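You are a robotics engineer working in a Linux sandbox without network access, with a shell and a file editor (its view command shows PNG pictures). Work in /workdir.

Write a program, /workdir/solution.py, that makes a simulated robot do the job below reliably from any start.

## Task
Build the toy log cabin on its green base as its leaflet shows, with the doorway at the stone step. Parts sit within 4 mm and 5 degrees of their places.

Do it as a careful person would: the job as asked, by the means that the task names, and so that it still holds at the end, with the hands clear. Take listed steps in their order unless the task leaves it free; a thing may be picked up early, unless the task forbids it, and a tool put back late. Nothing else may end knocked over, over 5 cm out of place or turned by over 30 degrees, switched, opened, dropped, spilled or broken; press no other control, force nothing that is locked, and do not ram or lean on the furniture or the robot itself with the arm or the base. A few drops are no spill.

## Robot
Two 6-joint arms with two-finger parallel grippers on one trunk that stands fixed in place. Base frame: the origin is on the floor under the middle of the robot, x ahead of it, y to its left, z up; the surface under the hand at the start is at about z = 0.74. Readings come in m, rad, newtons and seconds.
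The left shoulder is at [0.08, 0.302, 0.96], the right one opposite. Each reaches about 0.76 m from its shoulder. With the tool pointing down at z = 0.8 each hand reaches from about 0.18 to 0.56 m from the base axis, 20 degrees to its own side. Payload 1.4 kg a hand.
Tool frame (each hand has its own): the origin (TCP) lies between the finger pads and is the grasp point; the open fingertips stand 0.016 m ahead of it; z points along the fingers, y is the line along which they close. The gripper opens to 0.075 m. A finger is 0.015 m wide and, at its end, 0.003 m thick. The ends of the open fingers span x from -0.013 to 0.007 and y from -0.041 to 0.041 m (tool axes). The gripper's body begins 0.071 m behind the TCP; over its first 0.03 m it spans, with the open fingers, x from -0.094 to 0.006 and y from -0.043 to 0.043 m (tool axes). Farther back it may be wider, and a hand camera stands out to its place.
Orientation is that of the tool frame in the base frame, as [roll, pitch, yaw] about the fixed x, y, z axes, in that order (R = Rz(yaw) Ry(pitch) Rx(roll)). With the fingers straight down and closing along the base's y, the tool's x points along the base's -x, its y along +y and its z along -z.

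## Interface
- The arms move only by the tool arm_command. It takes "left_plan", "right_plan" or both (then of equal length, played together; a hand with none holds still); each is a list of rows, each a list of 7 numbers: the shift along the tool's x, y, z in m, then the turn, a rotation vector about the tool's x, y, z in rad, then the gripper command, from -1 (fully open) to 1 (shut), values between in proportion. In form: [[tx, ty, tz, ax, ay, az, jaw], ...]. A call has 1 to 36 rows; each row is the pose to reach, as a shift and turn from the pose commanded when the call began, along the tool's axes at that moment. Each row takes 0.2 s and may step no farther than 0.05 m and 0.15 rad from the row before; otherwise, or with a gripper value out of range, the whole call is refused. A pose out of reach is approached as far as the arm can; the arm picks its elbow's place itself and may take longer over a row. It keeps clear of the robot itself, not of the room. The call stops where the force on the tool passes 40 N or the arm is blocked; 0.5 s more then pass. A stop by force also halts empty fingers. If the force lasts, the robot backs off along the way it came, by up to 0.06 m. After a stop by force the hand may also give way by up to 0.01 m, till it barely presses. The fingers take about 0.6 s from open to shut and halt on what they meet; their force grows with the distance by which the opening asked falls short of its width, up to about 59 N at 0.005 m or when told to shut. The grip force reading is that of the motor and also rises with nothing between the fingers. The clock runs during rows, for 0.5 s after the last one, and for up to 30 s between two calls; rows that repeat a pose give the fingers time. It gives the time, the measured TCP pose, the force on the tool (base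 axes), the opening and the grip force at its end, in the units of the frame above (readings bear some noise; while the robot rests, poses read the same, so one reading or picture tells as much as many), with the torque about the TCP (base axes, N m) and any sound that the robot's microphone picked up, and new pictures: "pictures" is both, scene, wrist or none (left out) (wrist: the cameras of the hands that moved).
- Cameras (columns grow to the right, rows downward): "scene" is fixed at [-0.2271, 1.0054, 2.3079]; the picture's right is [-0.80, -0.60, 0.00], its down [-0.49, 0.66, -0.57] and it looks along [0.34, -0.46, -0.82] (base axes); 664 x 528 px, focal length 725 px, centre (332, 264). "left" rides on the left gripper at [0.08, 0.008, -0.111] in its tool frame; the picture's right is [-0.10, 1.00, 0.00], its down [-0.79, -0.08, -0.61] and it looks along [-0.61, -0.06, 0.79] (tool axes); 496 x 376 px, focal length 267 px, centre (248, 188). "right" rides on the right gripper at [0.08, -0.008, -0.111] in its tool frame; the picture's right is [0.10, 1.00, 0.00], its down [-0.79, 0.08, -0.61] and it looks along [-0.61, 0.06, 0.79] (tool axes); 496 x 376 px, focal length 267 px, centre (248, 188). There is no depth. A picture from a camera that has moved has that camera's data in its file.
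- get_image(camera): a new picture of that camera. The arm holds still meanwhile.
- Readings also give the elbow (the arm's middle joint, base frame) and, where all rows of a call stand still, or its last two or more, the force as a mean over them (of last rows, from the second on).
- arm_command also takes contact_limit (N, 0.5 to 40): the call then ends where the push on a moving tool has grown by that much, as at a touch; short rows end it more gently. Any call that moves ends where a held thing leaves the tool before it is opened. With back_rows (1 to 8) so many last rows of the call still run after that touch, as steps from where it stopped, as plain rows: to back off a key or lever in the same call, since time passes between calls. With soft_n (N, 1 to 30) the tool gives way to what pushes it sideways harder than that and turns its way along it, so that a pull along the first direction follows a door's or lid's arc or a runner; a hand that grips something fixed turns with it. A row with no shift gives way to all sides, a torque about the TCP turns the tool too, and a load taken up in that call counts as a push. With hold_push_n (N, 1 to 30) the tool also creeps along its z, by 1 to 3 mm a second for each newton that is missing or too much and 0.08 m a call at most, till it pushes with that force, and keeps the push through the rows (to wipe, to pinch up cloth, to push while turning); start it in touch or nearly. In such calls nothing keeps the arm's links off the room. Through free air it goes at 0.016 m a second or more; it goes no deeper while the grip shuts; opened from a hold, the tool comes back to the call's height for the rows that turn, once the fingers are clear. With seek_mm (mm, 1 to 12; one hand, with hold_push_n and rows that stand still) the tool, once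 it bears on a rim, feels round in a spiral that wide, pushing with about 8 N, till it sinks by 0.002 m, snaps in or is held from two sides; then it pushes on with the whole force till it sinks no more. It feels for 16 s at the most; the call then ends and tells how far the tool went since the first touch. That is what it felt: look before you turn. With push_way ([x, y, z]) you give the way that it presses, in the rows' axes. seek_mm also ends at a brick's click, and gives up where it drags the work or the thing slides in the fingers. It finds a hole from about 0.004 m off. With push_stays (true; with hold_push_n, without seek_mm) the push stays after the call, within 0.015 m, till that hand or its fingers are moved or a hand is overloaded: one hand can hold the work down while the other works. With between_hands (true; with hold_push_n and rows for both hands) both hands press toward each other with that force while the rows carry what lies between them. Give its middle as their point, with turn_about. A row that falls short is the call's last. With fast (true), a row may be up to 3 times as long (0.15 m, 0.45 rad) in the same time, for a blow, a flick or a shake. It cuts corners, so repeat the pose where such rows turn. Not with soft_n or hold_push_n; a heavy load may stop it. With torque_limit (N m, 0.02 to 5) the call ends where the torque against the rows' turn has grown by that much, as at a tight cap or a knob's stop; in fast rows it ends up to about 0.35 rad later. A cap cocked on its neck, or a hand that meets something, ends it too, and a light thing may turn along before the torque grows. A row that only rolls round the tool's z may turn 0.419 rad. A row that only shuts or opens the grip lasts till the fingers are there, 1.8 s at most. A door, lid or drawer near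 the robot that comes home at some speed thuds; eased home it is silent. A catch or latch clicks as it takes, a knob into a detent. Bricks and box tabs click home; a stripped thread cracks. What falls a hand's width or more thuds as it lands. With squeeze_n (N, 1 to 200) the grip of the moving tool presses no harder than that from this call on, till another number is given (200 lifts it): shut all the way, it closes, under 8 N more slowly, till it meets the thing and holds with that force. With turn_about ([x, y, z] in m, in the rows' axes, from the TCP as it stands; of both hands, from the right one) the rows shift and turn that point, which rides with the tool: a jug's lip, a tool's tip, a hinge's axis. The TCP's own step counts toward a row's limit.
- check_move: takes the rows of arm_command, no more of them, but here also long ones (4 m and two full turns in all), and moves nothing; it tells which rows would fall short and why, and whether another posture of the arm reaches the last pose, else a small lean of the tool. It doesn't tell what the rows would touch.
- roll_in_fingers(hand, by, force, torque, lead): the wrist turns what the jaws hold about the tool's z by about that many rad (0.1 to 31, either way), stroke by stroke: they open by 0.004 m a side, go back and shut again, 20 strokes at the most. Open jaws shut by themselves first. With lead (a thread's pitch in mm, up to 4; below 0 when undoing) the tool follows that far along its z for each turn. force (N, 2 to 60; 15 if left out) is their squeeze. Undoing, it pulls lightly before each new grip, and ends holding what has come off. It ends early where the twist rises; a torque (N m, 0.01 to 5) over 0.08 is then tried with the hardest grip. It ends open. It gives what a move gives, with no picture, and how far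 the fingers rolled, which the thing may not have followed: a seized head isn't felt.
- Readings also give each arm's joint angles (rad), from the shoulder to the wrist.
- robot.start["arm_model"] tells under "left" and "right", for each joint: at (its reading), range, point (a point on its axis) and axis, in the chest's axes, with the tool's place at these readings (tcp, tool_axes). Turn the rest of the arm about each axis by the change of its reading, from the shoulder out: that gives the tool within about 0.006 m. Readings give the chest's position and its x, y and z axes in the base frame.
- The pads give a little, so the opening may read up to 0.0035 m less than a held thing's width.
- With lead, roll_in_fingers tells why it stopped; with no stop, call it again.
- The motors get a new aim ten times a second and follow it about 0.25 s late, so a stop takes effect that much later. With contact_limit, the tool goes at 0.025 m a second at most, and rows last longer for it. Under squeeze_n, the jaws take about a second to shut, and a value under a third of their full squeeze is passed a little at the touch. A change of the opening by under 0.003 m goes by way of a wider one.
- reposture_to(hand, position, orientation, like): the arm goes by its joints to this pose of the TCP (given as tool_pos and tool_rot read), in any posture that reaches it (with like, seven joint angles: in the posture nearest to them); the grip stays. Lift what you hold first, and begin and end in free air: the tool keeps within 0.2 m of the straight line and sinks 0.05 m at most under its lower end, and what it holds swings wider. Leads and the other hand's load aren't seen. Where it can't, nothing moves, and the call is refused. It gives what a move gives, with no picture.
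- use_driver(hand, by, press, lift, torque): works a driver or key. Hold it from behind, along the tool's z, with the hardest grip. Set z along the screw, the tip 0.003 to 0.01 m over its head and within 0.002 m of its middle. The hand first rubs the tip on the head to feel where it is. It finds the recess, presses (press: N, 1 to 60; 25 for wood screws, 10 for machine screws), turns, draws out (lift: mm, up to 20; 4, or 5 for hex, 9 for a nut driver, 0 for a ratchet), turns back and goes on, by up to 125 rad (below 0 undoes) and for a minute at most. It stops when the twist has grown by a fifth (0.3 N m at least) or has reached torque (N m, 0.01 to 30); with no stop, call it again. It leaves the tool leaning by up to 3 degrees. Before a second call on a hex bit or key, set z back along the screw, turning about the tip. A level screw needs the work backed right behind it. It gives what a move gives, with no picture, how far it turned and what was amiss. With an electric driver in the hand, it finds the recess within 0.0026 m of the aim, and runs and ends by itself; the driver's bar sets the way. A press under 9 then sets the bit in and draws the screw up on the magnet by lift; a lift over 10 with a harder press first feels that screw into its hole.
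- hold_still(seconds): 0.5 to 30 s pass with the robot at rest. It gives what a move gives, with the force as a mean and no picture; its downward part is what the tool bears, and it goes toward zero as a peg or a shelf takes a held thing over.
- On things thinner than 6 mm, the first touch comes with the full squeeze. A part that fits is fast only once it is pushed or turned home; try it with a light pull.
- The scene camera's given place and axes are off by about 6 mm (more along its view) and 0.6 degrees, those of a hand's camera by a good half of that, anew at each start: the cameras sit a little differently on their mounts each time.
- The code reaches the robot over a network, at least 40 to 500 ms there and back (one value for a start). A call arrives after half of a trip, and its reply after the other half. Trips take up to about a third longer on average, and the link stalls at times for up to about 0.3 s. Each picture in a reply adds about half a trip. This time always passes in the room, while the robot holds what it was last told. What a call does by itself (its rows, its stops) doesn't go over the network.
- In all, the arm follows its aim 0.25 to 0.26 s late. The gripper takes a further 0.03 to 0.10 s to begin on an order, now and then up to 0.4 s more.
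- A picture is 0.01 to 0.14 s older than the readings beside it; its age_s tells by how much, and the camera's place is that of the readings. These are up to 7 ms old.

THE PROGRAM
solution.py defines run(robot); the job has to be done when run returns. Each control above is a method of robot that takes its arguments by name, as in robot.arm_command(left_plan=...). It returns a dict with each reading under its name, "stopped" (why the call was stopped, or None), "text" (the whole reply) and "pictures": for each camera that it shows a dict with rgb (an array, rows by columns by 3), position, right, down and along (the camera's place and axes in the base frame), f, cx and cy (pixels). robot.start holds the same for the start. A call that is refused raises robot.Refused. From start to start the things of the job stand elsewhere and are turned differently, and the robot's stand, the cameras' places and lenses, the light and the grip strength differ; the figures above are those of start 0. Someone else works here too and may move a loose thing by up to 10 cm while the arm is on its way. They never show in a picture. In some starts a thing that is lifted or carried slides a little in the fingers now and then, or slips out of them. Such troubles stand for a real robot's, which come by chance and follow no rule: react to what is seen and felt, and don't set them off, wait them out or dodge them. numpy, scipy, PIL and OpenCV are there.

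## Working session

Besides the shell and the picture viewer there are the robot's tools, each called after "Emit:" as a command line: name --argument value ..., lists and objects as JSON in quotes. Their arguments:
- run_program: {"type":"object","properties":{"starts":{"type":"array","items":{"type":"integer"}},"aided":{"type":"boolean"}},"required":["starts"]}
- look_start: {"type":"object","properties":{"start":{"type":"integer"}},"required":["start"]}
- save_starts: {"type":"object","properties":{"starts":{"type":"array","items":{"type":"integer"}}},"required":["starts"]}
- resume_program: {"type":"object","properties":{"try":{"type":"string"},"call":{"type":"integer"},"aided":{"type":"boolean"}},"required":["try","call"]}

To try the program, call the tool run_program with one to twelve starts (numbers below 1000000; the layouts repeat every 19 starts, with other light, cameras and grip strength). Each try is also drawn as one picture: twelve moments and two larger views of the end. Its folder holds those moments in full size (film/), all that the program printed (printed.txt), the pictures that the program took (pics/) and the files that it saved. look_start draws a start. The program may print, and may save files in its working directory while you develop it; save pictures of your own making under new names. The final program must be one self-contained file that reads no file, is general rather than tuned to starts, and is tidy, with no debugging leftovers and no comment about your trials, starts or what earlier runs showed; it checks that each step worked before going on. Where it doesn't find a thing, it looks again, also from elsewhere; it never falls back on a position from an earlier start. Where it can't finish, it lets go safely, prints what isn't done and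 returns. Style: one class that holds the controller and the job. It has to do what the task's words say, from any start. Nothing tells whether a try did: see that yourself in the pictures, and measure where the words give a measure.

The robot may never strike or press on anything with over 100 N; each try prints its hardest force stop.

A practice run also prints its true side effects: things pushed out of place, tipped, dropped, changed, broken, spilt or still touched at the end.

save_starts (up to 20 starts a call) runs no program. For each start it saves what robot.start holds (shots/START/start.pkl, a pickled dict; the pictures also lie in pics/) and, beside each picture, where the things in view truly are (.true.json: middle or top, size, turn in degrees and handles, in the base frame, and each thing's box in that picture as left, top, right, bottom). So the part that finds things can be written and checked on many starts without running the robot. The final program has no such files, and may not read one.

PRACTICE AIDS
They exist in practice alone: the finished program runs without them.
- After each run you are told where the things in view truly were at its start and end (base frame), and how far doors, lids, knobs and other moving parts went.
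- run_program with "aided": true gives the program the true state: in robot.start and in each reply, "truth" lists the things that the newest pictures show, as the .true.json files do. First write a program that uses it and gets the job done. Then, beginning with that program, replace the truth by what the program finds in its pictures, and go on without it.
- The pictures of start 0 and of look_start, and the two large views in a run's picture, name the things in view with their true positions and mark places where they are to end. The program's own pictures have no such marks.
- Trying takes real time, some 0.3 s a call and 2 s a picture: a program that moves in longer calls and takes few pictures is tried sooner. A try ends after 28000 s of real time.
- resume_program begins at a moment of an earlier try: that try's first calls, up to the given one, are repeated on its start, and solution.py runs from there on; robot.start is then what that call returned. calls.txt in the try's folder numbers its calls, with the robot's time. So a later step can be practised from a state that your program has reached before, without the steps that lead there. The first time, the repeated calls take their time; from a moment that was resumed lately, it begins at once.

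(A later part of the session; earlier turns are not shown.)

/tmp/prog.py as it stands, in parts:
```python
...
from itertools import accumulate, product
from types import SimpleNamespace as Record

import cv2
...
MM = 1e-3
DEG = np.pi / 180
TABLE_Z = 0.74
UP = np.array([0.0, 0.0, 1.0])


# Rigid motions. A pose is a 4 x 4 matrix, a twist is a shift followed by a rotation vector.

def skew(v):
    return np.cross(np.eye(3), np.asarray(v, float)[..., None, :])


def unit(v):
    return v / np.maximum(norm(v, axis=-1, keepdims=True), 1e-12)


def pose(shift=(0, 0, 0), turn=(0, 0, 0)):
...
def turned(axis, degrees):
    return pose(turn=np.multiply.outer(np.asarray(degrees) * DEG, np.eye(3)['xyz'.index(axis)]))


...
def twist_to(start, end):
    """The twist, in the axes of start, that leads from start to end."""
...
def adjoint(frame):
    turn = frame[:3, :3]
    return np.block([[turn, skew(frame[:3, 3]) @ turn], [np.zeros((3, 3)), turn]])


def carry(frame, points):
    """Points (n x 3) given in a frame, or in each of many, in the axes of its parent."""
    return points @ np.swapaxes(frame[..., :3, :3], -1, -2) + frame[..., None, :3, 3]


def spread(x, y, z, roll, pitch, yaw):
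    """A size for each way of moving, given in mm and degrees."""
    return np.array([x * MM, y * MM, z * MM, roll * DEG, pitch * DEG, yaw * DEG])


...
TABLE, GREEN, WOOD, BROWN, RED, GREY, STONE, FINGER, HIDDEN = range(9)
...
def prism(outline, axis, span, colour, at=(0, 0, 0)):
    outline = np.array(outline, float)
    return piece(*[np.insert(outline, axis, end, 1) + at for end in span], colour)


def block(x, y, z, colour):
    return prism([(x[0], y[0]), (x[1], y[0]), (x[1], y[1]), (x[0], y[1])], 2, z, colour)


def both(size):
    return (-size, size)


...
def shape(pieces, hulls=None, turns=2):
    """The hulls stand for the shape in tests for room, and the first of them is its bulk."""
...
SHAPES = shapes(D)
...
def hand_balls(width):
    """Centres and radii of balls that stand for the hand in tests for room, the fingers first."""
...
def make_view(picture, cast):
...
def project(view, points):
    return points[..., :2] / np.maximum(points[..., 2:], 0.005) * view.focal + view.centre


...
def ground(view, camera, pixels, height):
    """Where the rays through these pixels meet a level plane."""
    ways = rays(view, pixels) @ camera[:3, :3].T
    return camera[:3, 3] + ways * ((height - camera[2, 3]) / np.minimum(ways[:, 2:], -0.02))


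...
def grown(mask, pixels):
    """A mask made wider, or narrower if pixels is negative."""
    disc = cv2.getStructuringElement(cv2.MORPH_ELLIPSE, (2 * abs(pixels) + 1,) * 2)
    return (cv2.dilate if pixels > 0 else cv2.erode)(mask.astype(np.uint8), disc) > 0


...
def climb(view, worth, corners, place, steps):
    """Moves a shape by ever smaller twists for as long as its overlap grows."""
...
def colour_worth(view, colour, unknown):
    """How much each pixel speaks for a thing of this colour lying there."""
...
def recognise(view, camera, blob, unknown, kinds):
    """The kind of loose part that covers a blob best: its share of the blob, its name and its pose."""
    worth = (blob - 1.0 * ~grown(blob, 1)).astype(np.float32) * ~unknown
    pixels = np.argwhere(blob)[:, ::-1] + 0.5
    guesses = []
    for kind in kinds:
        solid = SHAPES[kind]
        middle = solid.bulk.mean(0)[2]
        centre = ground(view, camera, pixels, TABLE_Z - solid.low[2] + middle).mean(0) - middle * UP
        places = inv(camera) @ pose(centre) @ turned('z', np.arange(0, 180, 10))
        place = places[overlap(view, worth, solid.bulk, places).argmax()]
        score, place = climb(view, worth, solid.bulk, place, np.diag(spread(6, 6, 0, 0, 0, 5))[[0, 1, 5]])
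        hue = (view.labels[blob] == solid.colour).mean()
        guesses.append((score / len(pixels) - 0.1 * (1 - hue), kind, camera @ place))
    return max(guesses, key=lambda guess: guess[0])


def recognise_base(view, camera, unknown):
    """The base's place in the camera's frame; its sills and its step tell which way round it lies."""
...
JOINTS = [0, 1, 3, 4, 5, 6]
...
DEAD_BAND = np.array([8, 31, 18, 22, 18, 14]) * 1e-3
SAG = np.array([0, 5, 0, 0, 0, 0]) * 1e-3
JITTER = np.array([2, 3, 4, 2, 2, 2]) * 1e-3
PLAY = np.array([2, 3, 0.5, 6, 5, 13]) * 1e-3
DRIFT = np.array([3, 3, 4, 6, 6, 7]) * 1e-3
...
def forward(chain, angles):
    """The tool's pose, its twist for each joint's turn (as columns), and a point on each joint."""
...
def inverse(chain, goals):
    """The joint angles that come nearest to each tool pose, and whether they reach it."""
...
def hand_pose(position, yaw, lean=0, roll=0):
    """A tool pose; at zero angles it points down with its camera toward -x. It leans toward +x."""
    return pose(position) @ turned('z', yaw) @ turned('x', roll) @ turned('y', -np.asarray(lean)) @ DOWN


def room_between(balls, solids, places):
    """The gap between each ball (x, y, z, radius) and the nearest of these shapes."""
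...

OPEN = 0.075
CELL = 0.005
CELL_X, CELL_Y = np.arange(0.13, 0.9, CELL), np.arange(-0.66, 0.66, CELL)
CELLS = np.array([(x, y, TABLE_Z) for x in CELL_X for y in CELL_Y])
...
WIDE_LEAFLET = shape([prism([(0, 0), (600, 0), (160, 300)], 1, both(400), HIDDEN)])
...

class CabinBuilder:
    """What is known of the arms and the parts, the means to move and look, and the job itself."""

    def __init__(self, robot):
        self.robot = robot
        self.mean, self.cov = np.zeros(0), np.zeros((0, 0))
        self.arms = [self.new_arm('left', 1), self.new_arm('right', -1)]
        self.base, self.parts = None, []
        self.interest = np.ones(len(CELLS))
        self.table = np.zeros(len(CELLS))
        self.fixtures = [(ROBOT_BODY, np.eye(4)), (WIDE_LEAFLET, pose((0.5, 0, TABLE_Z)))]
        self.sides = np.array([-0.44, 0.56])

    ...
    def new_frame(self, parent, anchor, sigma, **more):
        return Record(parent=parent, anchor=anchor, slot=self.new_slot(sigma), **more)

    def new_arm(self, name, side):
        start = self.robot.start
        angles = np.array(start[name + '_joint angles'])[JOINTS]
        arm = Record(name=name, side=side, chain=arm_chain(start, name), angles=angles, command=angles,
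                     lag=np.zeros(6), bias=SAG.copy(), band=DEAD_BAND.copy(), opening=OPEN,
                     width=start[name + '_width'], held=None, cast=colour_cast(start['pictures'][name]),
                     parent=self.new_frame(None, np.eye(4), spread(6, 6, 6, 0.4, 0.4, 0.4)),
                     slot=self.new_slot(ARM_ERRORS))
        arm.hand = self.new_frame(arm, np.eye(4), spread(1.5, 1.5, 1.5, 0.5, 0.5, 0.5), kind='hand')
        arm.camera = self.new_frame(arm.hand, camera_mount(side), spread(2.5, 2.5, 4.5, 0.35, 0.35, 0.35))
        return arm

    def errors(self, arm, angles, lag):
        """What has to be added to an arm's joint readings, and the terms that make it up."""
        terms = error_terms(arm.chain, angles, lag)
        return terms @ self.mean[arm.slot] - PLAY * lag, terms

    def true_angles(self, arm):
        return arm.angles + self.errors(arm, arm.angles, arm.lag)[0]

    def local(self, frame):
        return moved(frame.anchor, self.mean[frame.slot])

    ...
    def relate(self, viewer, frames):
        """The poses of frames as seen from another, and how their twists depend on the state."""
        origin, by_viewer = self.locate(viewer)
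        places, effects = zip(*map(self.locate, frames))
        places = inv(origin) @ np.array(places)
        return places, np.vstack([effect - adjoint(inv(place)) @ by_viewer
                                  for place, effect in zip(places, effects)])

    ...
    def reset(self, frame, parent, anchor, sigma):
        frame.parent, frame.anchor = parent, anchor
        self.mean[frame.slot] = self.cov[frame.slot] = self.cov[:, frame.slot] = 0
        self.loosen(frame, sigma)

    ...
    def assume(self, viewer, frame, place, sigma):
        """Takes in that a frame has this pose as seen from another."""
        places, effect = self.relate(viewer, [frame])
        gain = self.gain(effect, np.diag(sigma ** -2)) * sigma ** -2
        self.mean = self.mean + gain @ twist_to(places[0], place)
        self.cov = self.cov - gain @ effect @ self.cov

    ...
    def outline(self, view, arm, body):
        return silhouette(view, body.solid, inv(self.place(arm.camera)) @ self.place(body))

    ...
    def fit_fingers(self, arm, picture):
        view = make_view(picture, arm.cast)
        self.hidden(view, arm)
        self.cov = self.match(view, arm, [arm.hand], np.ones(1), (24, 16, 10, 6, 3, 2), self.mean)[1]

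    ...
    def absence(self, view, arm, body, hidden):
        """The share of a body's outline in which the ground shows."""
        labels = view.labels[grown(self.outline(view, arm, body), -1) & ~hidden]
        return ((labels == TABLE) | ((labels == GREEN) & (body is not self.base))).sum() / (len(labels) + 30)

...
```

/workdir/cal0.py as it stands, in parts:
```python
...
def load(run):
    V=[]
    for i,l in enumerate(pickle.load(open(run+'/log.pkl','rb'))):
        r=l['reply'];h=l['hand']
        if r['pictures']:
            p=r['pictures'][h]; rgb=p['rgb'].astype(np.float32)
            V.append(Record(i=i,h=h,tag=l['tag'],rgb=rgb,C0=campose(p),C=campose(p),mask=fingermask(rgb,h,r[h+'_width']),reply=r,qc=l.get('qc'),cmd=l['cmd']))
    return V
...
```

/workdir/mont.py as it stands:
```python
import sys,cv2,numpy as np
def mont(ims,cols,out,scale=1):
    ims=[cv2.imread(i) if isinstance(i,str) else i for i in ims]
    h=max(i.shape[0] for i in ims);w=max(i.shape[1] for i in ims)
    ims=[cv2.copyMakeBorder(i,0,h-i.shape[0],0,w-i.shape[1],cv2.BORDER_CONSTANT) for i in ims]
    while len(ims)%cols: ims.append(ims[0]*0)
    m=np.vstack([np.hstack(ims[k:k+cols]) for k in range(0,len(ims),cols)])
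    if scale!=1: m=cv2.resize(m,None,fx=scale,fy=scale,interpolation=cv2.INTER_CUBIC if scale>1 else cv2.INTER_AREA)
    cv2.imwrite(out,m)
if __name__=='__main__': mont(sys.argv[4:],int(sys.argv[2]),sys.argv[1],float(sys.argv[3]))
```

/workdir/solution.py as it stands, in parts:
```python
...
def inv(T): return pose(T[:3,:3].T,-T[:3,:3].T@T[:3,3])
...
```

View /workdir/v/a.png

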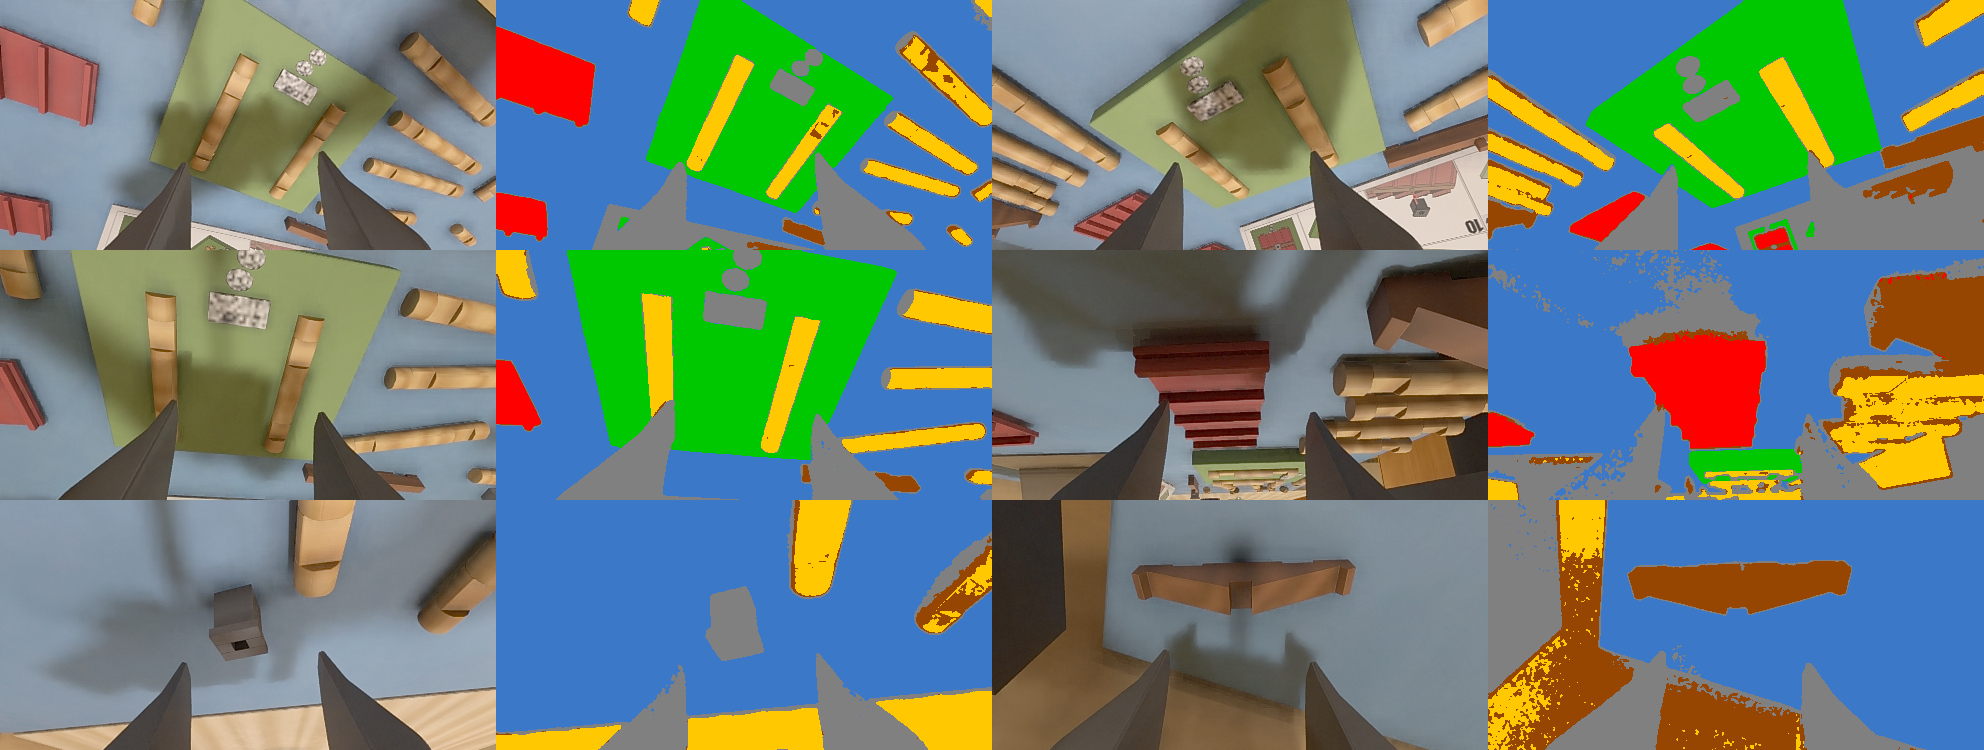

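```bash
cd /workdir; python3 - <<'E'
s=open('src/b_vision.py').read()
s=s.replace('''    worth = (blob - 1.0 * ~grown(blob, 1)).astype(np.float32) * ~unknown
''','''    outside = np.where(view.labels == GREY, -0.1, 1) * ~grown(blob, 1)
    worth = (np.where(blob, 1, -outside) * ~unknown).astype(np.float32)
''')
open('src/b_vision.py','w').write(s)
E
cat > src/d_job.py <<'E'


# The room. The table is mapped in small square cells.

CELL = 0.005
CELL_X, CELL_Y = np.arange(0.13, 0.9, CELL), np.arange(-0.66, 0.66, CELL)
CELLS = np.array([(x, y, TABLE_Z) for x in CELL_X for y in CELL_Y])
ROBOT_BODY = shape([block((-200, 170), both(440), (795, 855), HIDDEN)])
UNSEEN = [prism([(0, 0), (600, 0), (160, 300)], 1, both(400), HIDDEN)]
UNSEEN = shape(UNSEEN, UNSEEN)


def level(place, height):
    """The upright pose at this height that is nearest to a given one."""
    return pose((*place[:2, 3], height), (0, 0, np.arctan2(place[1, 0], place[0, 0])))


def leaflet_place(table):
    """Finds the leaflet's front edge in a map that is above zero where the table shows."""
    table = np.sign(table).reshape(len(CELL_X), -1).astype(np.float32)
    offsets = np.stack(np.mgrid[-56:57, -56:57, :1], -1)[:, :, 0] * CELL
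    guesses = []
    for yaw in range(-30, 31, 2):
        x, y, _ = np.moveaxis(offsets @ turned('z', yaw)[:3, :3], -1, 0)
        pattern = np.where((x > 0) & (abs(y) < 0.21), -1, 1) * (abs(x) < 0.03) * (abs(y) < 0.25)
        scores = cv2.filter2D(table, -1, pattern.astype(np.float32), borderType=cv2.BORDER_CONSTANT).ravel()
        scores *= (CELLS[:, 0] > 0.45) & (abs(CELLS[:, 1]) < 0.3)
        guesses.append((scores.max() / abs(pattern).sum(), pose(CELLS[scores.argmax()]) @ turned('z', yaw)))
    return max(guesses, key=lambda guess: guess[0])


# The cabin, in the order of its leaflet. Its frame is that of the base, with the step at -y.

KINDS = ['long log', 'medium log', 'short log', 'gable', 'ridge beam', 'roof panel', 'chimney']


def new_seat(kind, position, yaw=0, slope=0):
    """A place in the cabin. A part bears on others at its bearings, and first meets them at its entry."""
    bearings, entry, slack = {
        'long log': ([(-55, 0, -4.75), (55, 0, -4.75)], 4.75, 0.4),
        'medium log': ([(-40, 0, -4.75), (40, 0, -4.75)], 4.75, 0.4),
        'short log': ([(0, 0, -4.75)], 4.75, 0.4),
        'gable': ([(-40, 0, 4.5), (40, 0, 4.5)], 4.75, 0.8),
        'ridge beam': ([(-55, 0, 4.2), (55, 0, 4.2)], 14, 0),
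        'roof panel': ([(-55, 0, 5.3), (55, 0, 5.3)], 7, 0),
        'chimney': ([(0, 0, 0)], 12, 0)}[kind]
    return Record(kind=kind, place=pose(np.array(position) * MM) @ turned('z', yaw) @ turned('x', slope),
                  bearings=np.array(bearings) * MM, entry=entry * MM, slack=slack * MM)


def cabin_seats():
    seats = []
    for z in (31.5, 50.5):
        seats += [new_seat('long log', (0, 40, z))]
        seats += [new_seat('short log', (x, -40, z)) for x in both(55)]
        seats += [new_seat('medium log', (x, 0, z + 9.5), 90) for x in both(55)]
    seats += [new_seat('long log', (0, y, 69.5)) for y in (40, -40)]
    seats += [new_seat('gable', (x, 0, 69.75), 90) for x in both(55)]
    seats += [new_seat('ridge beam', (0, 0, 105))]
    seats += [new_seat('roof panel', (0, side * 34.3, 97.2), 0, -side * 30) for side in (1, -1)]
    return seats + [new_seat('chimney', (0, 0, 126.8))]


SEATS = cabin_seats()

# Grips. For each hold: its middle (x, y), the height of the fingertips, the hand's yaw in the
# part's frame, the width between the pads, and how much less good it is than the best.

OPEN = 0.075
HOLDS = {
    'long log': [(-12, 0, -7.3, 0, 21, 0), (-30, 0, -7.3, 0, 21, 0.5), (15, 0, -7.3, 0, 21, 1.5)],
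    'medium log': [(-3, 0, -7.3, 0, 21, 0), (-18, 0, -7.3, 0, 21, 0.3), (15, 0, -7.3, 0, 21, 1)],
    'short log': [(0, 0, -7.3, 90, 54, 0), (-20, 0, -7.3, 0, 21, 1), (0, 0, -7.3, 0, 21, 1),
                  (20, 0, -7.3, 0, 21, 1.5)],
    'gable': [(-14, 0, 18, 0, 18, 0), (-32, 0, 12, 0, 18, 0.5), (15, 0, 18, 0, 18, 1.5)],
    'ridge beam': [(-14, 0, 5, 0, 12, 0), (-30, 0, 5, 0, 12, 0.5), (15, 0, 5, 0, 12, 1.5),
                   (-70, 0, 4, 0, 12, 4), (0, 0, 23.5, 90, 6.8, 2)],
    'roof panel': [(0, 0, 11, 90, 5.2, 0), (0, -15, 11, 90, 5.2, 0.7), (38, 0, 11, 90, 5.2, 1.5),
                   (-38, 0, 11, 90, 5.2, 1.5), (-20, 0, 2.5, 0, 66.6, 2), (-55, 0, 2.5, 0, 66.6, 3)],
    'chimney': [(0, 0, 18, 0, 25.8, 0)]}


@lru_cache
def grips_for(kind):
    """All ways to hold a part: the tool's pose in the part's frame, and the way it backs off."""
    grips = []
    for x, y, tips, yaw, width, cost in HOLDS[kind]:
        rounded = kind.endswith('log') and yaw == 0
        for lean, roll in product(range(-30, 51, 10), (0, -8, 8, -16, 16) if rounded else (0,)):
            opening = min(OPEN, (width + 16 - abs(roll) * 0.4) * MM)
            tool = hand_pose((0, 0, 0), yaw, lean, roll)
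            back = -hand_pose((0, 0, 0), yaw, 0, roll)[:3, 2]
            balls = hand_balls(opening)
            tool[:3, 3] = np.array([x, y, 0]) * MM - carry(tool, np.array([[-1, 0, 10]]) * MM)[0]
            lowest = carry(tool, balls[balls[:, 3] == 0, :3])[:, 2].min()
            tool[:3, 3] += back * ((tips - abs(roll) / 20) * MM - lowest) / back[2]
            grips.append(Record(tool=tool, back=back, width=width * MM, opening=opening, rounded=rounded,
                                rise=SHAPES[kind].high[2] - tips * MM, across=int(yaw == 0),
                                cost=cost + ((lean - 5) / 28) ** 2 + (roll / 10) ** 2))
    return grips


def part_balls(solid):
    """Points spread over the box round a part, as balls of no size."""
    x, y, z = zip(solid.low, solid.high)
    return np.array([(*point, 0) for point in product(np.linspace(*x, 9), np.linspace(*y, 3), z)])


def carry_balls(frames, balls):
    points = carry(frames, balls[..., :3])
    return np.concatenate([points, np.broadcast_to(balls[..., 3:], (*points.shape[:-1], 1))], -1)
E
cat > src/f_look.py <<'E'

    def look(self, arm, focus=None):
        self.observe(arm, self.robot.get_image(camera=arm.name)['pictures'][arm.name], focus)

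    def observe(self, arm, picture, focus=None):
        """Brings all that is known into line with a picture; the part in focus gets more care."""
        view = make_view(picture, arm.cast)
        hidden = self.hidden(view, arm)
        if self.base is None and not self.find_base(view, arm, hidden):
            return
        self.cov[arm.slot, arm.slot][-6:, -6:] += np.diag(DRIFT / 5) ** 2
        areas = [(self.outline(view, arm, part) & ~hidden).sum() for part in self.things()]
        bodies = [arm.hand] + [part for part, area in zip(self.things(), areas) if area > 40]
        trust = np.array([arm.held is None] + [True] * (len(bodies) - 1), float)
        prior = self.mean
        landmarks = [(area, i) for i, (area, part) in enumerate(zip(areas, self.things()))
                     if part.parent is None and area > 300]
        if landmarks:
            self.take_hint(view, arm, self.things()[max(landmarks)[1]], hidden)
        quality, cov = self.match(view, arm, bodies, trust, (10, 6, 3, 2), prior)
        absent = np.array([0] + [self.absence(view, arm, body, hidden) for body in bodies[1:]])
        self.note('fit', [(b.kind, round(q, 2), round(a, 2)) for b, q, a in zip(bodies, quality, absent)])  # DEV
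        gone = (absent > 0.2) | ((quality < 0.5) & [body.parent is None and body is not self.base for body in bodies])
        if gone.any():
            self.mean, trust = prior, trust * ~gone
            quality, cov = self.match(view, arm, bodies, trust, (10, 6, 3, 2), prior)
        self.cov = cov
        for body, share, lack in zip(bodies, quality, absent):
            body.support = share * (lack < 0.2)
        if focus in bodies and focus.support < 0.7:
            self.refit(view, arm, bodies, trust, focus, hidden)
        for part in bodies[1:]:
            if part is not self.base and part.parent is None and self.absence(view, arm, part, hidden) > 0.2:
                self.parts.remove(part)
        if arm.held is None:
            self.discover(view, arm, hidden)

    def things(self):
        return [self.base, *self.parts] if self.base else []

    def absence(self, view, arm, body, hidden):
        """The share of a body's outline in which the ground shows."""
        labels = view.labels[grown(self.outline(view, arm, body), -1) & ~hidden]
        return ((labels == TABLE) | ((labels == GREEN) & (body is not self.base))).sum() / (len(labels) + 30)

    def shift_by_colour(self, view, arm, body, hidden, steps):
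        """The place in the camera's frame, near the known one, where a body covers its colour best."""
        others = [self.outline(view, arm, part) for part in self.parts if part is not body]
        worth = colour_worth(view, body.solid.colour, np.any([hidden, *others], 0))
        return climb(view, worth, body.solid.bulk, self.relate(arm.camera, [body])[0][0], steps)[1]

    def take_hint(self, view, arm, body, hidden):
        """Where the camera's place is too unsure for edges, starts from a body's patch of colour."""
        (place,), effect = self.relate(arm.camera, [body])
        doubt = effect @ self.cov @ effect.T
        if np.sqrt(np.trace(doubt[:3, :3])) * view.focal / norm(place[:3, 3]) < 6:
            return
        steps = np.diag(spread(8, 8, 6, 2, 2, 3))[range(6) if body is self.base else [0, 1]]
        found = self.shift_by_colour(view, arm, body, hidden, steps)
        sigma = spread(2, 2, 2, 1.5, 1.5, 1) if body is self.base else spread(2, 2, 9, 9, 9, 9)
        miss, cov = twist_to(place, found), self.cov
        if miss @ inv(doubt + np.diag(sigma ** 2)) @ miss < 36:
            self.assume(arm.camera, body, found, sigma)
        self.cov = cov

    def refit(self, view, arm, bodies, trust, part, hidden):
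        """Fits a part afresh from several starts, and keeps the best fit if it is clearly better."""
        index = bodies.index(part)
        trust = np.where(np.arange(len(bodies)) == index, 1, trust)
        sigma = spread(5, 5, 0.2, 1, 0.2, 5) if part.parent is None else spread(4, 2, 4, 4, 6, 3)
        found = self.shift_by_colour(view, arm, part, hidden, np.diag(sigma)[[0, 1, 5]])
        now = self.local(part)
        starts = [now, inv(self.place(part.parent)) @ self.place(arm.camera) @ found]
        starts += [now @ pose((x * MM, 0, z * MM)) for x, z in ((-5, 0), (5, 0), (0, 5))[:2 + bool(part.parent)]]
        mean, cov = self.mean, self.cov
        best = (part.support + 0.1, mean, cov, part.anchor)
        for start in starts:
            self.mean, self.cov = mean.copy(), cov.copy()
            self.reset(part, part.parent, start, sigma)
            quality, fitted = self.match(view, arm, bodies, trust, (6, 3, 2), self.mean)
            self.note('refit', part.kind, round(quality[index], 2), twist_to(now, self.local(part)) / UNIT)  # DEV
            if quality[index] > best[0] and self.absence(view, arm, part, hidden) < 0.1:
                best, part.support = (quality[index], self.mean, fitted, start), quality[index]
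        _, self.mean, self.cov, part.anchor = best

    def find_base(self, view, arm, hidden):
        if ((view.labels == GREEN) & ~hidden).sum() < 8000:
            return False
        camera = self.place(arm.camera)
        misfit, place = recognise_base(view, camera, hidden)
        self.note('base', round(misfit, 2))  # DEV
        if misfit < 0.15:
            self.base = self.new_frame(None, level(camera @ place, TABLE_Z), spread(40, 40, 0.1, 0.05, 0.05, 10),
                                       kind='base', solid=SHAPES['base'], support=1)
        return self.base is not None

    def discover(self, view, arm, hidden):
        """Adds the loose parts that show whole and are not known well, and maps the free table."""
        sure = [part for part in self.things() if part is self.base or part.parent or part.support > 0.8]
        known = grown(np.any([self.outline(view, arm, part) for part in sure], 0), 3)
        cut = hidden.copy()
        cut[[0, -1]] = cut[:, [0, -1]] = True
        camera = self.place(arm.camera)
        for colours, kinds in (([WOOD, BROWN, RED], KINDS[:-1]), ([GREY], KINDS[-1:])):
            patches = grown(grown(np.isin(view.labels, colours) & ~known & ~hidden, -1), 1)
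            blobs = cv2.connectedComponents(patches.astype(np.uint8))[1]
            for index in np.flatnonzero(np.bincount(blobs.ravel())[1:] > 120) + 1:
                blob = blobs == index
                ring = grown(blob, 5) & ~grown(blob, 2)
                way = unit(ground(view, camera, np.argwhere(blob)[:1, ::-1], TABLE_Z)[0] - camera[:3, 3])
                if way[2] < -0.5 and not (grown(blob, 3) & cut).any() and (view.labels[ring] <= GREEN).mean() > 0.7:
                    self.add_part(view, arm, *recognise(view, camera, blob, known, kinds))
        self.map_table(view, camera, cut, known)

    def add_part(self, view, arm, score, kind, place):
        """Takes a guess for a part if its edges bear it out better than those of a part known there."""
        if score < 0.7:
            return
        mean, cov = self.mean, self.cov
        part = self.new_frame(None, place, spread(8, 8, 0.2, 1, 0.2, 8), kind=kind, solid=SHAPES[kind], seat=None)
        (_, part.support), self.cov = self.match(view, arm, [arm.hand, part], np.arange(2), (5, 3, 2), self.mean)
        rivals = [other for other in self.parts if other.parent is None and room_between(
            carry_balls(place, np.zeros((1, 4))), [other.solid], [self.place(other)]) < 0.003]
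        self.note('new', kind, round(score, 2), round(part.support, 2), len(rivals))  # DEV
        if part.support > max([0.7] + [other.support + 0.05 for other in rivals]):
            self.parts = [other for other in self.parts if other not in rivals] + [part]
        else:
            self.mean, self.cov = mean, cov

    def map_table(self, view, camera, cut, known):
        points = carry(inv(camera), CELLS)
        x, y = np.clip(project(view, points), 0, view.size - 1).astype(int).T
        seen = ~cut[y, x] & (norm(points, axis=1) < 2.5 * (camera[2, 3] - TABLE_Z))
        free = view.labels[y, x] == TABLE
        self.table += np.where(free, 1, -0.3 * ~known[y, x]) * seen
        self.interest *= np.where(seen, np.where(free | known[y, x], 0.1, 0.6), 1)
E
cat > src/g_move.py <<'E'

    # Moving. Paths are planned in true joint angles.

    def solve(self, arm, hands):
        """The true joint angles that bring the hand to these poses, and whether they do."""
        return inverse(arm.chain, inv(self.local(arm.parent)) @ hands @ inv(self.local(arm.hand)))

    def hand_at(self, arm, angles):
        return self.local(arm.parent) @ forward(arm.chain, angles)[0] @ self.local(arm.hand)

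    def reading_for(self, arm, angles, lag):
        return angles - self.errors(arm, angles - self.errors(arm, angles, lag)[0], lag)[0]

    def take_readings(self, arm, angles):
        turn, arm.angles = angles - arm.angles, angles
        arm.lag = np.clip(arm.lag + turn / PLAY, -1, 1)
        kept, drift = np.exp(-norm(turn) / 0.4), slice(arm.slot.stop - 6, arm.slot.stop)
        self.mean[drift] *= kept
        self.cov[drift] *= kept
        self.cov[:, drift] *= kept
        self.cov[drift, drift] += np.diag(DRIFT ** 2) * (1 - kept ** 2)

    def send(self, arm, commands, **options):
        """Plays joint commands as rows. Gives the last reply."""
        for first in range(0, len(commands), 36):
            tools = forward(arm.chain, np.array([arm.command, *commands[first:first + 36]]))[0]
            rows = np.c_[twist_to(tools[0], tools[1:]), np.full(len(tools) - 1, 1 - 2 * arm.opening / OPEN)]
            last = first + 36 >= len(commands)
            reply = self.robot.arm_command(**{arm.name + '_plan': rows.tolist()}, **(options if last else {}))
            arm.command = commands[first:first + 36][-1]
            if reply['stopped']:
                break
        return reply

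    def read(self, reply):
        for arm in self.arms:
            arm.width = reply[arm.name + '_width']
            self.take_readings(arm, np.array(reply[arm.name + '_joint angles'])[JOINTS])

    def drive(self, arm, path, step=0.03, look=True, focus=None, free=True):
        """Moves through joint angles, making up for friction and backlash, and then looks."""
        commands, here, lag, corners = [arm.command], self.true_angles(arm), arm.lag, []
        for there in path:
            way = np.sign(there - here) * (abs(there - here) > 1e-4)
            lag = np.where(way, way, lag)
            for angles in (here, there):
                corners.append(self.reading_for(arm, angles, lag))
                command = np.where(way, corners[-1] + way * arm.band - arm.bias, commands[-1])
                speeds = forward(arm.chain, np.linspace(commands[-1], command, 5))[1] @ (command - commands[-1])
                rows = max(norm(speeds[:, :3], axis=1).max() / step, norm(speeds[:, 3:], axis=1).max() / 0.13)
                commands += list(np.linspace(commands[-1], command, int(rows + 0.95) + 1)[1:])
            here = there
        rest = 1 + min(3, len(commands) // 3)
        reply = self.send(arm, commands[1:] + commands[-1:] * rest, **({'pictures': 'wrist'} if look else {}))
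        for corner in corners[1:-1:2] if not reply['stopped'] else ():
            self.take_readings(arm, corner)
        self.read(reply)
        miss = (arm.angles - corners[-1]) * abs(way)
        self.note('drive', len(commands), way.astype(int), miss * 1000, reply['stopped'] or '')  # DEV
        if reply['stopped'] or abs(miss).max() > 0.04:
            arm.command, arm.bias = arm.angles + arm.lag * arm.band * (not reply['stopped']), SAG.copy()
        elif free:
            arm.bias = arm.bias + 0.5 * miss
            arm.band = np.clip(arm.band - 0.15 * miss * way, DEAD_BAND / 2, DEAD_BAND * 2)
        if look:
            picture = reply['pictures'].get(arm.name)
            self.observe(arm, picture, focus) if picture else self.look(arm, focus)
        return not reply['stopped']

    def set_fingers(self, arm, opening):
        arm.opening = opening
        self.read(self.send(arm, [arm.command] * 2, squeeze_n=SQUEEZE))

    def nudge(self, arm, frame, goal, tolerance, **options):
        """Brings a frame nearer to a goal, by those joints that do more good than their jitter harms."""
        angles = self.true_angles(arm)
        in_tool = inv(self.place(arm)) @ self.place(frame)
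        shoulder = self.local(arm.parent)
        best = None
        for used in map(np.array, product((0, 1), repeat=6)):
            there = angles
            for _ in range(2):
                tool, twists, _ = forward(arm.chain, there)
                miss = twist_to(shoulder @ tool @ in_tool, goal) / tolerance
                effects = adjoint(inv(in_tool)) @ twists / tolerance[:, None] * used
                turn = np.linalg.solve(effects.T @ effects + 300 * np.eye(6), effects.T @ miss)
                there = there + turn
            jitter = JITTER * np.where((there - angles) * arm.lag > 0, 0.6, 1)
            cost = ((miss - effects @ turn) ** 2).sum() + ((effects * jitter) ** 2).sum()
            if used.any() and (best is None or cost < best[0]):
                best = (cost, there)
        return self.drive(arm, [best[1]], 0.008, **options)

    def steer(self, arm, frame, goal, tolerance, tries, focus):
        """Nudges and looks till a frame is at its goal, which is asked for anew after each look."""
        for done in range(tries + 1):
            miss = twist_to(self.place(frame), goal())
            self.note('steer', miss / UNIT)  # DEV
            if (abs(miss) < tolerance).all():
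                return True
            if done == tries or norm(miss[:3]) > 0.08 or not self.nudge(arm, frame, goal(), tolerance, focus=focus):
                return False

    def room(self, arm, angles, opening, skip=None):
        """How much room an arm has at each of these postures; the fingers may come closest."""
        hands, wrist = self.hand_at(arm, angles), forward(arm.chain, angles)[2][..., 3:5, :]
        wrist = np.concatenate([carry(self.local(arm.parent), wrist), np.full((len(angles), 2, 1), 0.05)], -1)
        balls = hand_balls(round(opening, 3))
        if arm.held:
            balls = np.vstack([balls, carry_balls(self.local(arm.held), part_balls(arm.held.solid))])
        balls = np.concatenate([carry_balls(hands, balls), wrist], 1)
        others = [part for part in self.things() if part is not skip and part is not arm.held]
        gaps = room_between(balls, [part.solid for part in others], map(self.place, others))
        gaps = np.minimum(gaps, room_between(balls, *zip(*self.fixtures)) - 0.004)
        y, z, radius = np.moveaxis(balls[..., 1:], -1, 0)
        gaps = np.minimum(gaps, np.minimum(y - self.sides[0], self.sides[1] - y) - radius)
        gaps = np.minimum(gaps, np.minimum(y * arm.side + 0.27, z - TABLE_Z + 0.02 * (radius == 0)) - radius)
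        return (gaps - 0.006 * (radius > 0)).min(1)

    def travel(self, arm, hand, **options):
        """Takes the hand to a pose by a path that keeps over all that stands on the table."""
        for other in self.arms:
            if other is not arm and not other.parked:
                self.park(other)
        arm.parked = False
        start, goal = self.true_angles(arm), self.solve(arm, hand)[0]
        top = max([TABLE_Z + 0.05] + [carry(self.place(part), part.solid.corners)[:, 2].max()
                                      for part in self.things() if part is not arm.held])
        routes = []
        for margin, pull in product((0.05, 0.09), (0, 0.06, 0.14)):
            ends = self.hand_at(arm, np.array([start, goal]))
            near = norm(ends[0, :2, 3] - ends[1, :2, 3]) < 0.03 and norm(twist_to(*ends)[3:]) < 0.3
            ends[:, 2, 3] = np.maximum(ends[:, 2, 3], ends[:, 2, 3].max() if near and not routes else top + margin)
            vias = self.hand_at(arm, np.linspace(*self.solve(arm, ends)[0], 5))
            vias[:, 2, 3] = np.maximum(vias[:, 2, 3], ends[:, 2, 3].min())
            vias[:, 0, 3] -= np.clip(vias[:, 0, 3] - 0.42, 0, pull)
            path = np.vstack([self.solve(arm, np.concatenate([ends[:1], vias, ends[1:]]))[0], goal])
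            samples = np.linspace(path[:-2], path[1:-1], 6).reshape(-1, 6)
            routes.append((min(self.room(arm, samples, max(arm.opening, arm.width)).min(), 0.012), path))
            if routes[-1][0] >= 0.012:
                break
        room, path = max(routes, key=lambda route: route[0])
        self.note('travel', len(routes), round(room * 1000))  # DEV
        keep = abs(np.diff(np.vstack([start, path]), axis=0)).max(1) > 0.01
        return self.drive(arm, path[keep] if keep.any() else path[-1:], **options)

    def park(self, arm):
        arm.parked = True
        self.travel(arm, hand_pose((0.26, arm.side * 0.36, 0.96), 10 * arm.side), look=False)
        arm.parked = True
E
cat > src/h_survey.py <<'E'

    # Finding the parts.

    def best_view(self, interest):
        """The arm and hand pose whose picture would show most of the cells of interest."""
        cells = np.arange(len(CELLS)).reshape(len(CELL_X), -1)[::4, ::4].ravel()
        x, y, yaw, lean = np.array(list(product((0.25, 0.33, 0.41, 0.49), np.arange(-0.06, 0.5, 0.08),
                                                range(-90, 91, 30), (-10, 5, 20, 35)))).T
        views = []
        for arm in self.arms:
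            hands = hand_pose(np.c_[x, y * arm.side, 0.955 + lean * MM], yaw * arm.side, lean)
            if arm.views is None:
                angles, reached = self.solve(arm, hands)
                arm.views = reached & (self.room(arm, angles, OPEN) > 0.02)
            hands = hands[arm.views]
            points = carry(inv(hands @ self.local(arm.camera)), CELLS[cells])
            right, down = np.moveaxis(points[..., :2] / np.maximum(points[..., 2:], 0.01), -1, 0)
            worth = np.clip((0.85 - abs(right)) * 5, 0, 1) * np.clip((0.27 - abs(down + 0.39)) * 8, 0, 1)
            scores = worth * np.clip((0.55 - norm(points, axis=-1)) * 6, 0, 1) @ interest[cells]
            scores *= (0.8 if arm.parked else 1) * (1 - 0.3 * norm(hands[:, :3, 3] - self.place(arm.hand)[:3, 3], axis=1))
            views.append((scores.max(), arm, hands[scores.argmax()]))
        return max(views, key=lambda view: view[0])

    def look_at_base(self, arm):
        """Looks at the base from several sides, which tells how the arm's readings err."""
        for yaw, lean, distance in ((-30, 0, 0.3), (-90, 10, 0.25), (20, 15, 0.25), (-45, -10, 0.22)):
            hand = hand_pose((0, 0, 0), yaw * arm.side, lean)
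            camera = hand @ self.local(arm.camera)
            hand[:3, 3] = self.place(self.base)[:3, 3] - carry(camera, np.array([[0, -0.33, 0.94]]) * distance)[0]
            hand[2, 3] = max(hand[2, 3], TABLE_Z + 0.14)
            angles = self.solve(arm, hand)[0]
            if self.room(arm, angles[None], OPEN)[0] > 0.02:
                self.travel(arm, self.hand_at(arm, angles))

    def count(self, kind):
        return sum(part.kind == kind for part in self.parts)

    def survey(self):
        """Looks round till the base, the leaflet and all parts are known."""
        for arm in self.arms:
            self.fit_fingers(arm, self.robot.start['pictures'][arm.name])
        middle = np.exp(-(norm(CELLS[:, :2] - (0.4, 0), axis=1) / 0.12) ** 2)
        for _ in range(12):
            _, arm, hand = self.best_view(middle)
            self.travel(arm, hand)
            if self.base:
                break
            view = self.last_view
            green = np.argwhere(grown(view.labels == GREEN, -4))[:, ::-1]
            middle *= 1 - 0.7 * np.exp(-(norm(CELLS - (middle @ CELLS / middle.sum()), axis=1) / 0.1) ** 2)
            if len(green) > 1000:
                centre = np.median(ground(view, self.place(arm.camera), green, TABLE_Z), 0)
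                middle = np.exp(-(norm(CELLS - centre, axis=1) / 0.1) ** 2) * np.random.default_rng(_).random(len(CELLS)) ** 8
        else:
            raise GiveUp('the base was not found')
        for arm in sorted(self.arms, key=lambda arm: arm.parked):
            self.look_at_base(arm)
        for _ in range(40):
            score, arm, hand = self.best_view(self.interest)
            missing = [kind for kind in KINDS if self.count(kind) < sum(seat.kind == kind for seat in SEATS)]
            self.note('survey', round(score), missing)  # DEV
            if not missing and score < 15:
                break
            self.travel(arm, hand)
        self.map_room()

    def map_room(self):
        """Takes the leaflet's place and the table's sides from the map."""
        score, place = leaflet_place(self.table)
        if score > 0.4:
            self.fixtures[1] = (SHAPES['leaflet'], place)
        free = (self.table > 0).reshape(len(CELL_X), -1).sum(0) > 20
        self.sides = CELL_Y[free][[0, -1]]
        self.note('room', round(score, 2), place[:2, 3], round(np.arctan2(place[1, 0], place[0, 0]) / DEG), self.sides)  # DEV
E
python3 - <<'E'
s=open('/workdir/src/e_class.py').read()
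s=s.replace("(WIDE_LEAFLET, pose","(UNSEEN, pose")
s=s.replace("self.interest = np.ones(len(CELLS))","self.interest = 1.0 * (np.hypot(CELLS[:, 0] - 0.06, abs(CELLS[:, 1]) - 0.28) < 0.76) * (CELLS[:, 0] > 0.17)")
s=s.replace("held=None, cast","held=None, parked=False, views=None, cast")
s=s.replace("class CabinBuilder:",'''class GiveUp(Exception):
    """The job cannot be carried on."""


class CabinBuilder:''')
open('/workdir/src/e_class.py','w').write(s)
s=open('/workdir/src/f_look.py').read()
s=s.replace("        view = make_view(picture, arm.cast)\n","        view = self.last_view = make_view(picture, arm.cast)\n")
open('/workdir/src/f_look.py','w').write(s)
s=open('/workdir/src/a_geometry.py').read()
s=s.replace("from types import SimpleNamespace as Record\n","")
s=s.replace("UP = np.array([0.0, 0.0, 1.0])\n",'''UP = np.array([0.0, 0.0, 1.0])


class Record:
    """Named values."""

    def __init__(self, **values):
        vars(self).update(values)
''')
open('/workdir/src/a_geometry.py','w').write(s)
s=open('/workdir/src/d_job.py').read()
s=s.replace("OPEN = 0.075\n","OPEN = 0.075\nSQUEEZE = 30\n")
open('/workdir/src/d_job.py','w').write(s)
E
cat > src/z_run.py <<'E'

    def run(self):
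        self.survey()


def run(robot):
    CabinBuilder(robot).run()
E
cat > src/dev.py <<'E'


# ---- development hooks ----
import io, os, pickle, time, traceback, types
UNIT = spread(1, 1, 1, 1, 1, 1)
np.set_printoptions(precision=1, suppress=True, linewidth=200)


def draw(rgb, s, k=2):
    im = cv2.resize(rgb[..., ::-1].astype(np.uint8), None, fx=k, fy=k, interpolation=cv2.INTER_CUBIC)
    for p, f, c in zip(s.pixels, s.found, s.edges.coloured):
        cv2.circle(im, tuple(((p * k - .5) * 8).astype(int).tolist()), 6, ((0, 255, 0) if c else (255, 255, 0)) if f else ((0, 0, 255) if c else (255, 0, 255)), -1, cv2.LINE_AA, 3)
    return im


class Saver(pickle.Pickler):
    def persistent_id(self, o):
        if o is Record: return ('R',)
        if isinstance(o, Record):
            for k, v in SHAPES.items():
                if o is v: return ('S', k)
            for i, v in enumerate(SEATS):
                if o is v: return ('T', i)
            if o is ROBOT_BODY: return ('B',)
            if o is UNSEEN: return ('U',)


class Loader(pickle.Unpickler):
    def persistent_load(self, p):
        return {'R': lambda: Record, 'S': lambda: SHAPES[p[1]], 'T': lambda: SEATS[p[1]], 'B': lambda: ROBOT_BODY, 'U': lambda: UNSEEN}[p[0]]()


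class Spy:
    def __init__(s, robot): s.r, s.start, s.Refused, s.calls, s.last, s.log = robot, robot.start, robot.Refused, 0, robot.start, []
    def __getattr__(s, name):
        def call(**kw):
            r = getattr(s.r, name)(**kw); s.calls += 1
            if name != 'check_move': s.last = r
            s.log.append((s.calls, name, kw, {k: v for k, v in r.items() if k not in ('pictures',)}))
            return r
        return call


class Dev(CabinBuilder):
    n = 0; lines = None; saving = True; quiet = True
    def note(self, *a):
        def f(x):
            if isinstance(x, list) and x and isinstance(x[0], tuple): return ' '.join('%s:%s%s' % (y[0][:3], y[1], '/%s' % y[2] if y[2] > .03 else '') for y in x)
            if isinstance(x, np.ndarray) and x.shape == (2,): return str(x.round(3).tolist())
            return str(x)
        line = 'c%d p%d ' % (getattr(self.robot, 'calls', 0), self.n) + ' '.join(map(f, a))
        if self.lines is not None: self.lines.append(line)
        if not self.quiet: print(line)
    def state(self):
        return {k: (v.astype(np.float32) if k in ('table', 'interest') else v) for k, v in vars(self).items() if k not in ('robot', 'shown', 'first', 'last_view', 'lines', 'quiet', 'saving')}
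    def dump(self, name, *more):
        with open(name, 'wb') as f: Saver(f).dump((self.state(), *more))
    def match(self, *a):
        r = super().match(*a)
        if getattr(self, 'first', None) is None: self.first = self.shown
        return r
    def observe(self, arm, picture, focus=None):
        self.n += 1; self.first = None
        if self.saving:
            p = dict(picture); p['rgb'] = cv2.imencode('.png', p['rgb'])[1]
            self.dump('st/%03d.pkl' % self.n, arm, p, focus)
        before = self.place(arm.hand); t = time.process_time()
        super().observe(arm, picture, focus)
        self.note('seen', arm.name, '%.1fs' % (time.process_time() - t), twist_to(before, self.place(arm.hand)) / UNIT, *(['held', twist_to(arm.held.anchor, self.local(arm.held)) / UNIT] if arm.held else []))
        if self.saving and self.first is not None: cv2.imwrite('st/%03d.jpg' % self.n, draw(picture['rgb'], self.first)[:560])


def restore(path, robot=None):
    with open(path, 'rb') as f: state, *more = Loader(f).load()
    b = Dev.__new__(Dev); vars(b).update(state); b.robot = robot
    return b, *more


def run(robot):
    os.makedirs('st', exist_ok=True)
    spy = Spy(robot)
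    if RESUME:
        b = restore(RESUME, spy)[0]; spy.calls = int(RESUME.split('_c')[-1][:-4])
    else: b = Dev(spy)
    b.lines = []; t = time.time()
    try: b.run()
    except Exception: print(traceback.format_exc()[-1500:])
    finally:
        open('log.txt', 'w').write('\n'.join(b.lines) + '\n'); b.dump('end.pkl'); pickle.dump(spy.log, open('calls.pkl', 'wb'))
        print('pictures', b.n, 'calls', spy.calls, 'clock', spy.last['clock'], 'real', round(time.time() - t), 'parts', len(b.parts))
E
cat > build.sh <<'E'
#!/bin/bash
# build.sh dev [resume-state] | final
cd /workdir
if [ "$1" = final ]; then cat src/[a-z]_*.py | grep -v '# DEV$' > solution.py
else (cat src/[a-z]_*.py src/dev.py; echo "RESUME = '$2'"; cat src/extra.py 2>/dev/null) > solution.py; fi
python3 -m py_compile solution.py && wc -l solution.py
E
chmod +x build.sh
cat > load.py <<'E'
import glob,pickle,time,sys
_src=''.join(open(f).read() for f in sorted(glob.glob('/workdir/src/[a-z]_*.py'))+['/workdir/src/dev.py'])
open('/tmp/prog.py','w').write(_src)
exec(compile(_src,'/tmp/prog.py','exec'))
from mont import mont
Dev.saving=False; Dev.quiet=False
PAL=np.array([(200,120,60),(0,200,0),(0,200,255),(0,70,150),(0,0,255),(128,128,128)],np.uint8)
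def rundir(n): return glob.glob('/workdir/runs/%03d_*'%int(n))[0]
def picture(run,n):
    b,arm,p,focus=restore(rundir(run)+'/st/%03d.pkl'%n); p['rgb']=cv2.imdecode(p['rgb'],1); b.n-=1; return b,arm,p,focus
E
cat > t2.py <<'E'
from load import *
st=pickle.load(open('shots/9/start.pkl','rb')); L=pickle.load(open('runs/006_start9/log.pkl','rb'))
b=Dev(Record(start=st))
for a in b.arms: b.fit_fingers(a,st['pictures'][a.name])
for i,l in enumerate(L):
    r=l['reply']; b.read(r)
    for a in b.arms:
        if r['pictures'] and a.name==l['hand']: b.n=i-1; b.observe(a,r['pictures'][a.name])
for p in [b.base]+b.parts:
    T=b.place(p); print(p.kind,(T[:3,3]*1000).round(0),np.degrees(np.arctan2(T[1,0],T[0,0])).round(1))
b.map_room()
t=time.time(); print(b.best_view(b.interest)[0],time.time()-t);t=time.time(); print(b.best_view(b.interest)[0],time.time()-t)
E
python3 t2.py | grep -v seen | cut -c1-200 | tail -75
```

```text
c0 p11 fit han:0.66 bas:0.76 med:0.98 med:0.99
c0 p12 fit han:0.84 bas:0.87
c0 p12 new long log 0.97 0.97 0
c0 p12 new roof panel 0.8 0.3 0
c0 p13 fit han:0.82 bas:0.91 med:1.0 lon:0.97
c0 p13 new long log 0.99 1.0 0
c0 p13 new long log 0.99 0.99 0
c0 p14 fit han:0.82 bas:0.34 med:1.0 med:1.0 lon:0.91
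c0 p15 fit han:0.81 bas:0.9 med:1.0 med:1.0
c0 p16 fit han:0.78 bas:0.96 med:1.0 med:0.97 lon:0.95
c0 p17 fit han:0.82 bas:0.91 med:1.0 med:0.99
c0 p18 fit han:0.82 bas:0.88 med:1.0 med:0.99
c0 p19 fit han:0.74 bas:0.88 med:1.0 med:1.0 lon:0.95
c0 p20 fit han:0.56 bas:0.98 med:0.96 med:0.99
c0 p21 fit han:0.81 bas:0.9 med:1.0 med:1.0
c0 p22 fit han:0.82 bas:0.88 med:1.0 med:0.98
c0 p23 fit han:0.75 bas:0.94 med:1.0 med:0.99
c0 p24 fit han:0.67 bas:0.78
c0 p24 new ridge beam 0.98 0.97 0
c0 p25 fit han:0.33 bas:0.39 lon:0.52 rid:0.98
c0 p26 fit han:0.52 lon:0.23 rid:0.99
c0 p27 fit han:0.74 bas:0.62 rid:0.98
c0 p28 fit han:0.71
c0 p28 new chimney 0.86 0.89 0
c0 p29 fit han:0.71 chi:0.94
c0 p30 fit han:0.34 chi:0.55
c0 p31 fit han:0.83 bas:0.78 lon:0.99 lon:0.98 lon:0.99 rid:1.0
c0 p31 new short log 0.99 1.0 0
c0 p31 new short log 0.99 0.98 0
c0 p32 fit han:0.83 lon:0.96 rid:0.99 chi:0.95/0.05 sho:1.0 sho:0.99
c0 p34 fit han:0.66 bas:0.82 lon:0.98 lon:1.0 lon:0.99 rid:0.99 chi:1.0/0.17 sho:0.96
c0 p34 new roof panel 0.79 0.27 0
c0 p35 fit han:0.59 bas:0.83 lon:0.98 lon:1.0 lon:1.0 rid:1.0 sho:1.0
c0 p35 new roof panel 0.78 0.29 0
c0 p36 fit han:0.74 bas:0.83 lon:0.97 lon:1.0 lon:1.0 rid:0.95 sho:1.0 sho:1.0
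c0 p36 new roof panel 0.77 0.29 0
c0 p37 fit han:0.75 bas:0.81 lon:0.98 lon:1.0 lon:0.99 rid:1.0 sho:0.97 sho:1.0
c0 p37 new roof panel 0.78 0.28 0
c0 p38 fit han:0.25 bas:0.81 lon:0.98 lon:1.0 lon:0.99 rid:1.0 sho:0.95 sho:1.0
c0 p38 new roof panel 0.78 0.29 0
c0 p39 fit han:0.37 bas:0.81 lon:0.98 lon:1.0 lon:0.99 rid:0.96 chi:1.0/0.17 sho:1.0
c0 p39 new roof panel 0.79 0.28 0
c0 p39 new short log 0.99 1.0 0
c0 p40 fit han:0.79 bas:0.81 lon:0.97 lon:1.0 rid:0.91 sho:1.0 sho:1.0
c0 p41 fit han:0.71 bas:0.93 lon:1.0 lon:1.0 lon:1.0 rid:1.0
c0 p42 fit han:0.81 bas:0.87 med:1.0 lon:1.0 lon:0.97 rid:0.99 chi:1.0/0.18
c0 p43 fit han:0.74 bas:0.98 med:1.0 med:0.98 lon:0.97 rid:0.97
c0 p44 fit han:0.9 bas:0.79 lon:0.99 lon:0.98/0.07 rid:1.0 sho:0.93/0.07 sho:1.0
c0 p45 fit han:0.73 bas:0.96
c0 p45 new roof panel 0.97 1.0 0
c0 p46 fit han:0.78 med:0.68 med:0.81 roo:0.93
c0 p47 fit han:0.24 bas:0.6 med:0.65 med:0.44 lon:1.0/0.13 lon:1.0/0.06 lon:1.0/0.04 rid:1.0 chi:1.0 sho:0.98 sho:0.98 sho:0.99 roo:0.9
c0 p48 fit han:0.34 bas:0.66 med:0.46 med:0.22 lon:0.9/0.06 lon:1.0 lon:1.0 rid:0.99 chi:1.0 sho:0.98 sho:1.0 sho:1.0 roo:0.81
c0 p49 fit han:0.75
c0 p50 fit han:0.71
c0 p51 fit han:0.68
c0 p51 new gable 0.95 0.97 0
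c0 p52 fit han:0.67 gab:0.99
c0 p53 fit han:0.78 bas:0.64 med:1.0 med:0.98 roo:0.98 gab:0.98
base [382. 117. 740.] -89.8
medium log [265. -32. 749.] -3.4
medium log [265. -98. 749.] 4.6
long log [237. 283. 749.] 85.7
long log [298. 333. 749.] 88.8
long log [350. 351. 749.] 98.1
ridge beam [502. 309. 740.] 87.4
chimney [525. 535. 740.] 98.2
short log [305. 481. 750.] 170.0
short log [400. 537. 749.] 78.7
short log [237. 537. 749.] 112.1
roof panel [ 428. -145.  740.] 93.6
gable [ 270. -376.  740.] 23.8
c0 p53 room 0.97 [0.57, 0.23] 0 [-0.485, 0.655]
90.13721187276731 1.978703260421753
90.13721187276731 0.3359355926513672
```

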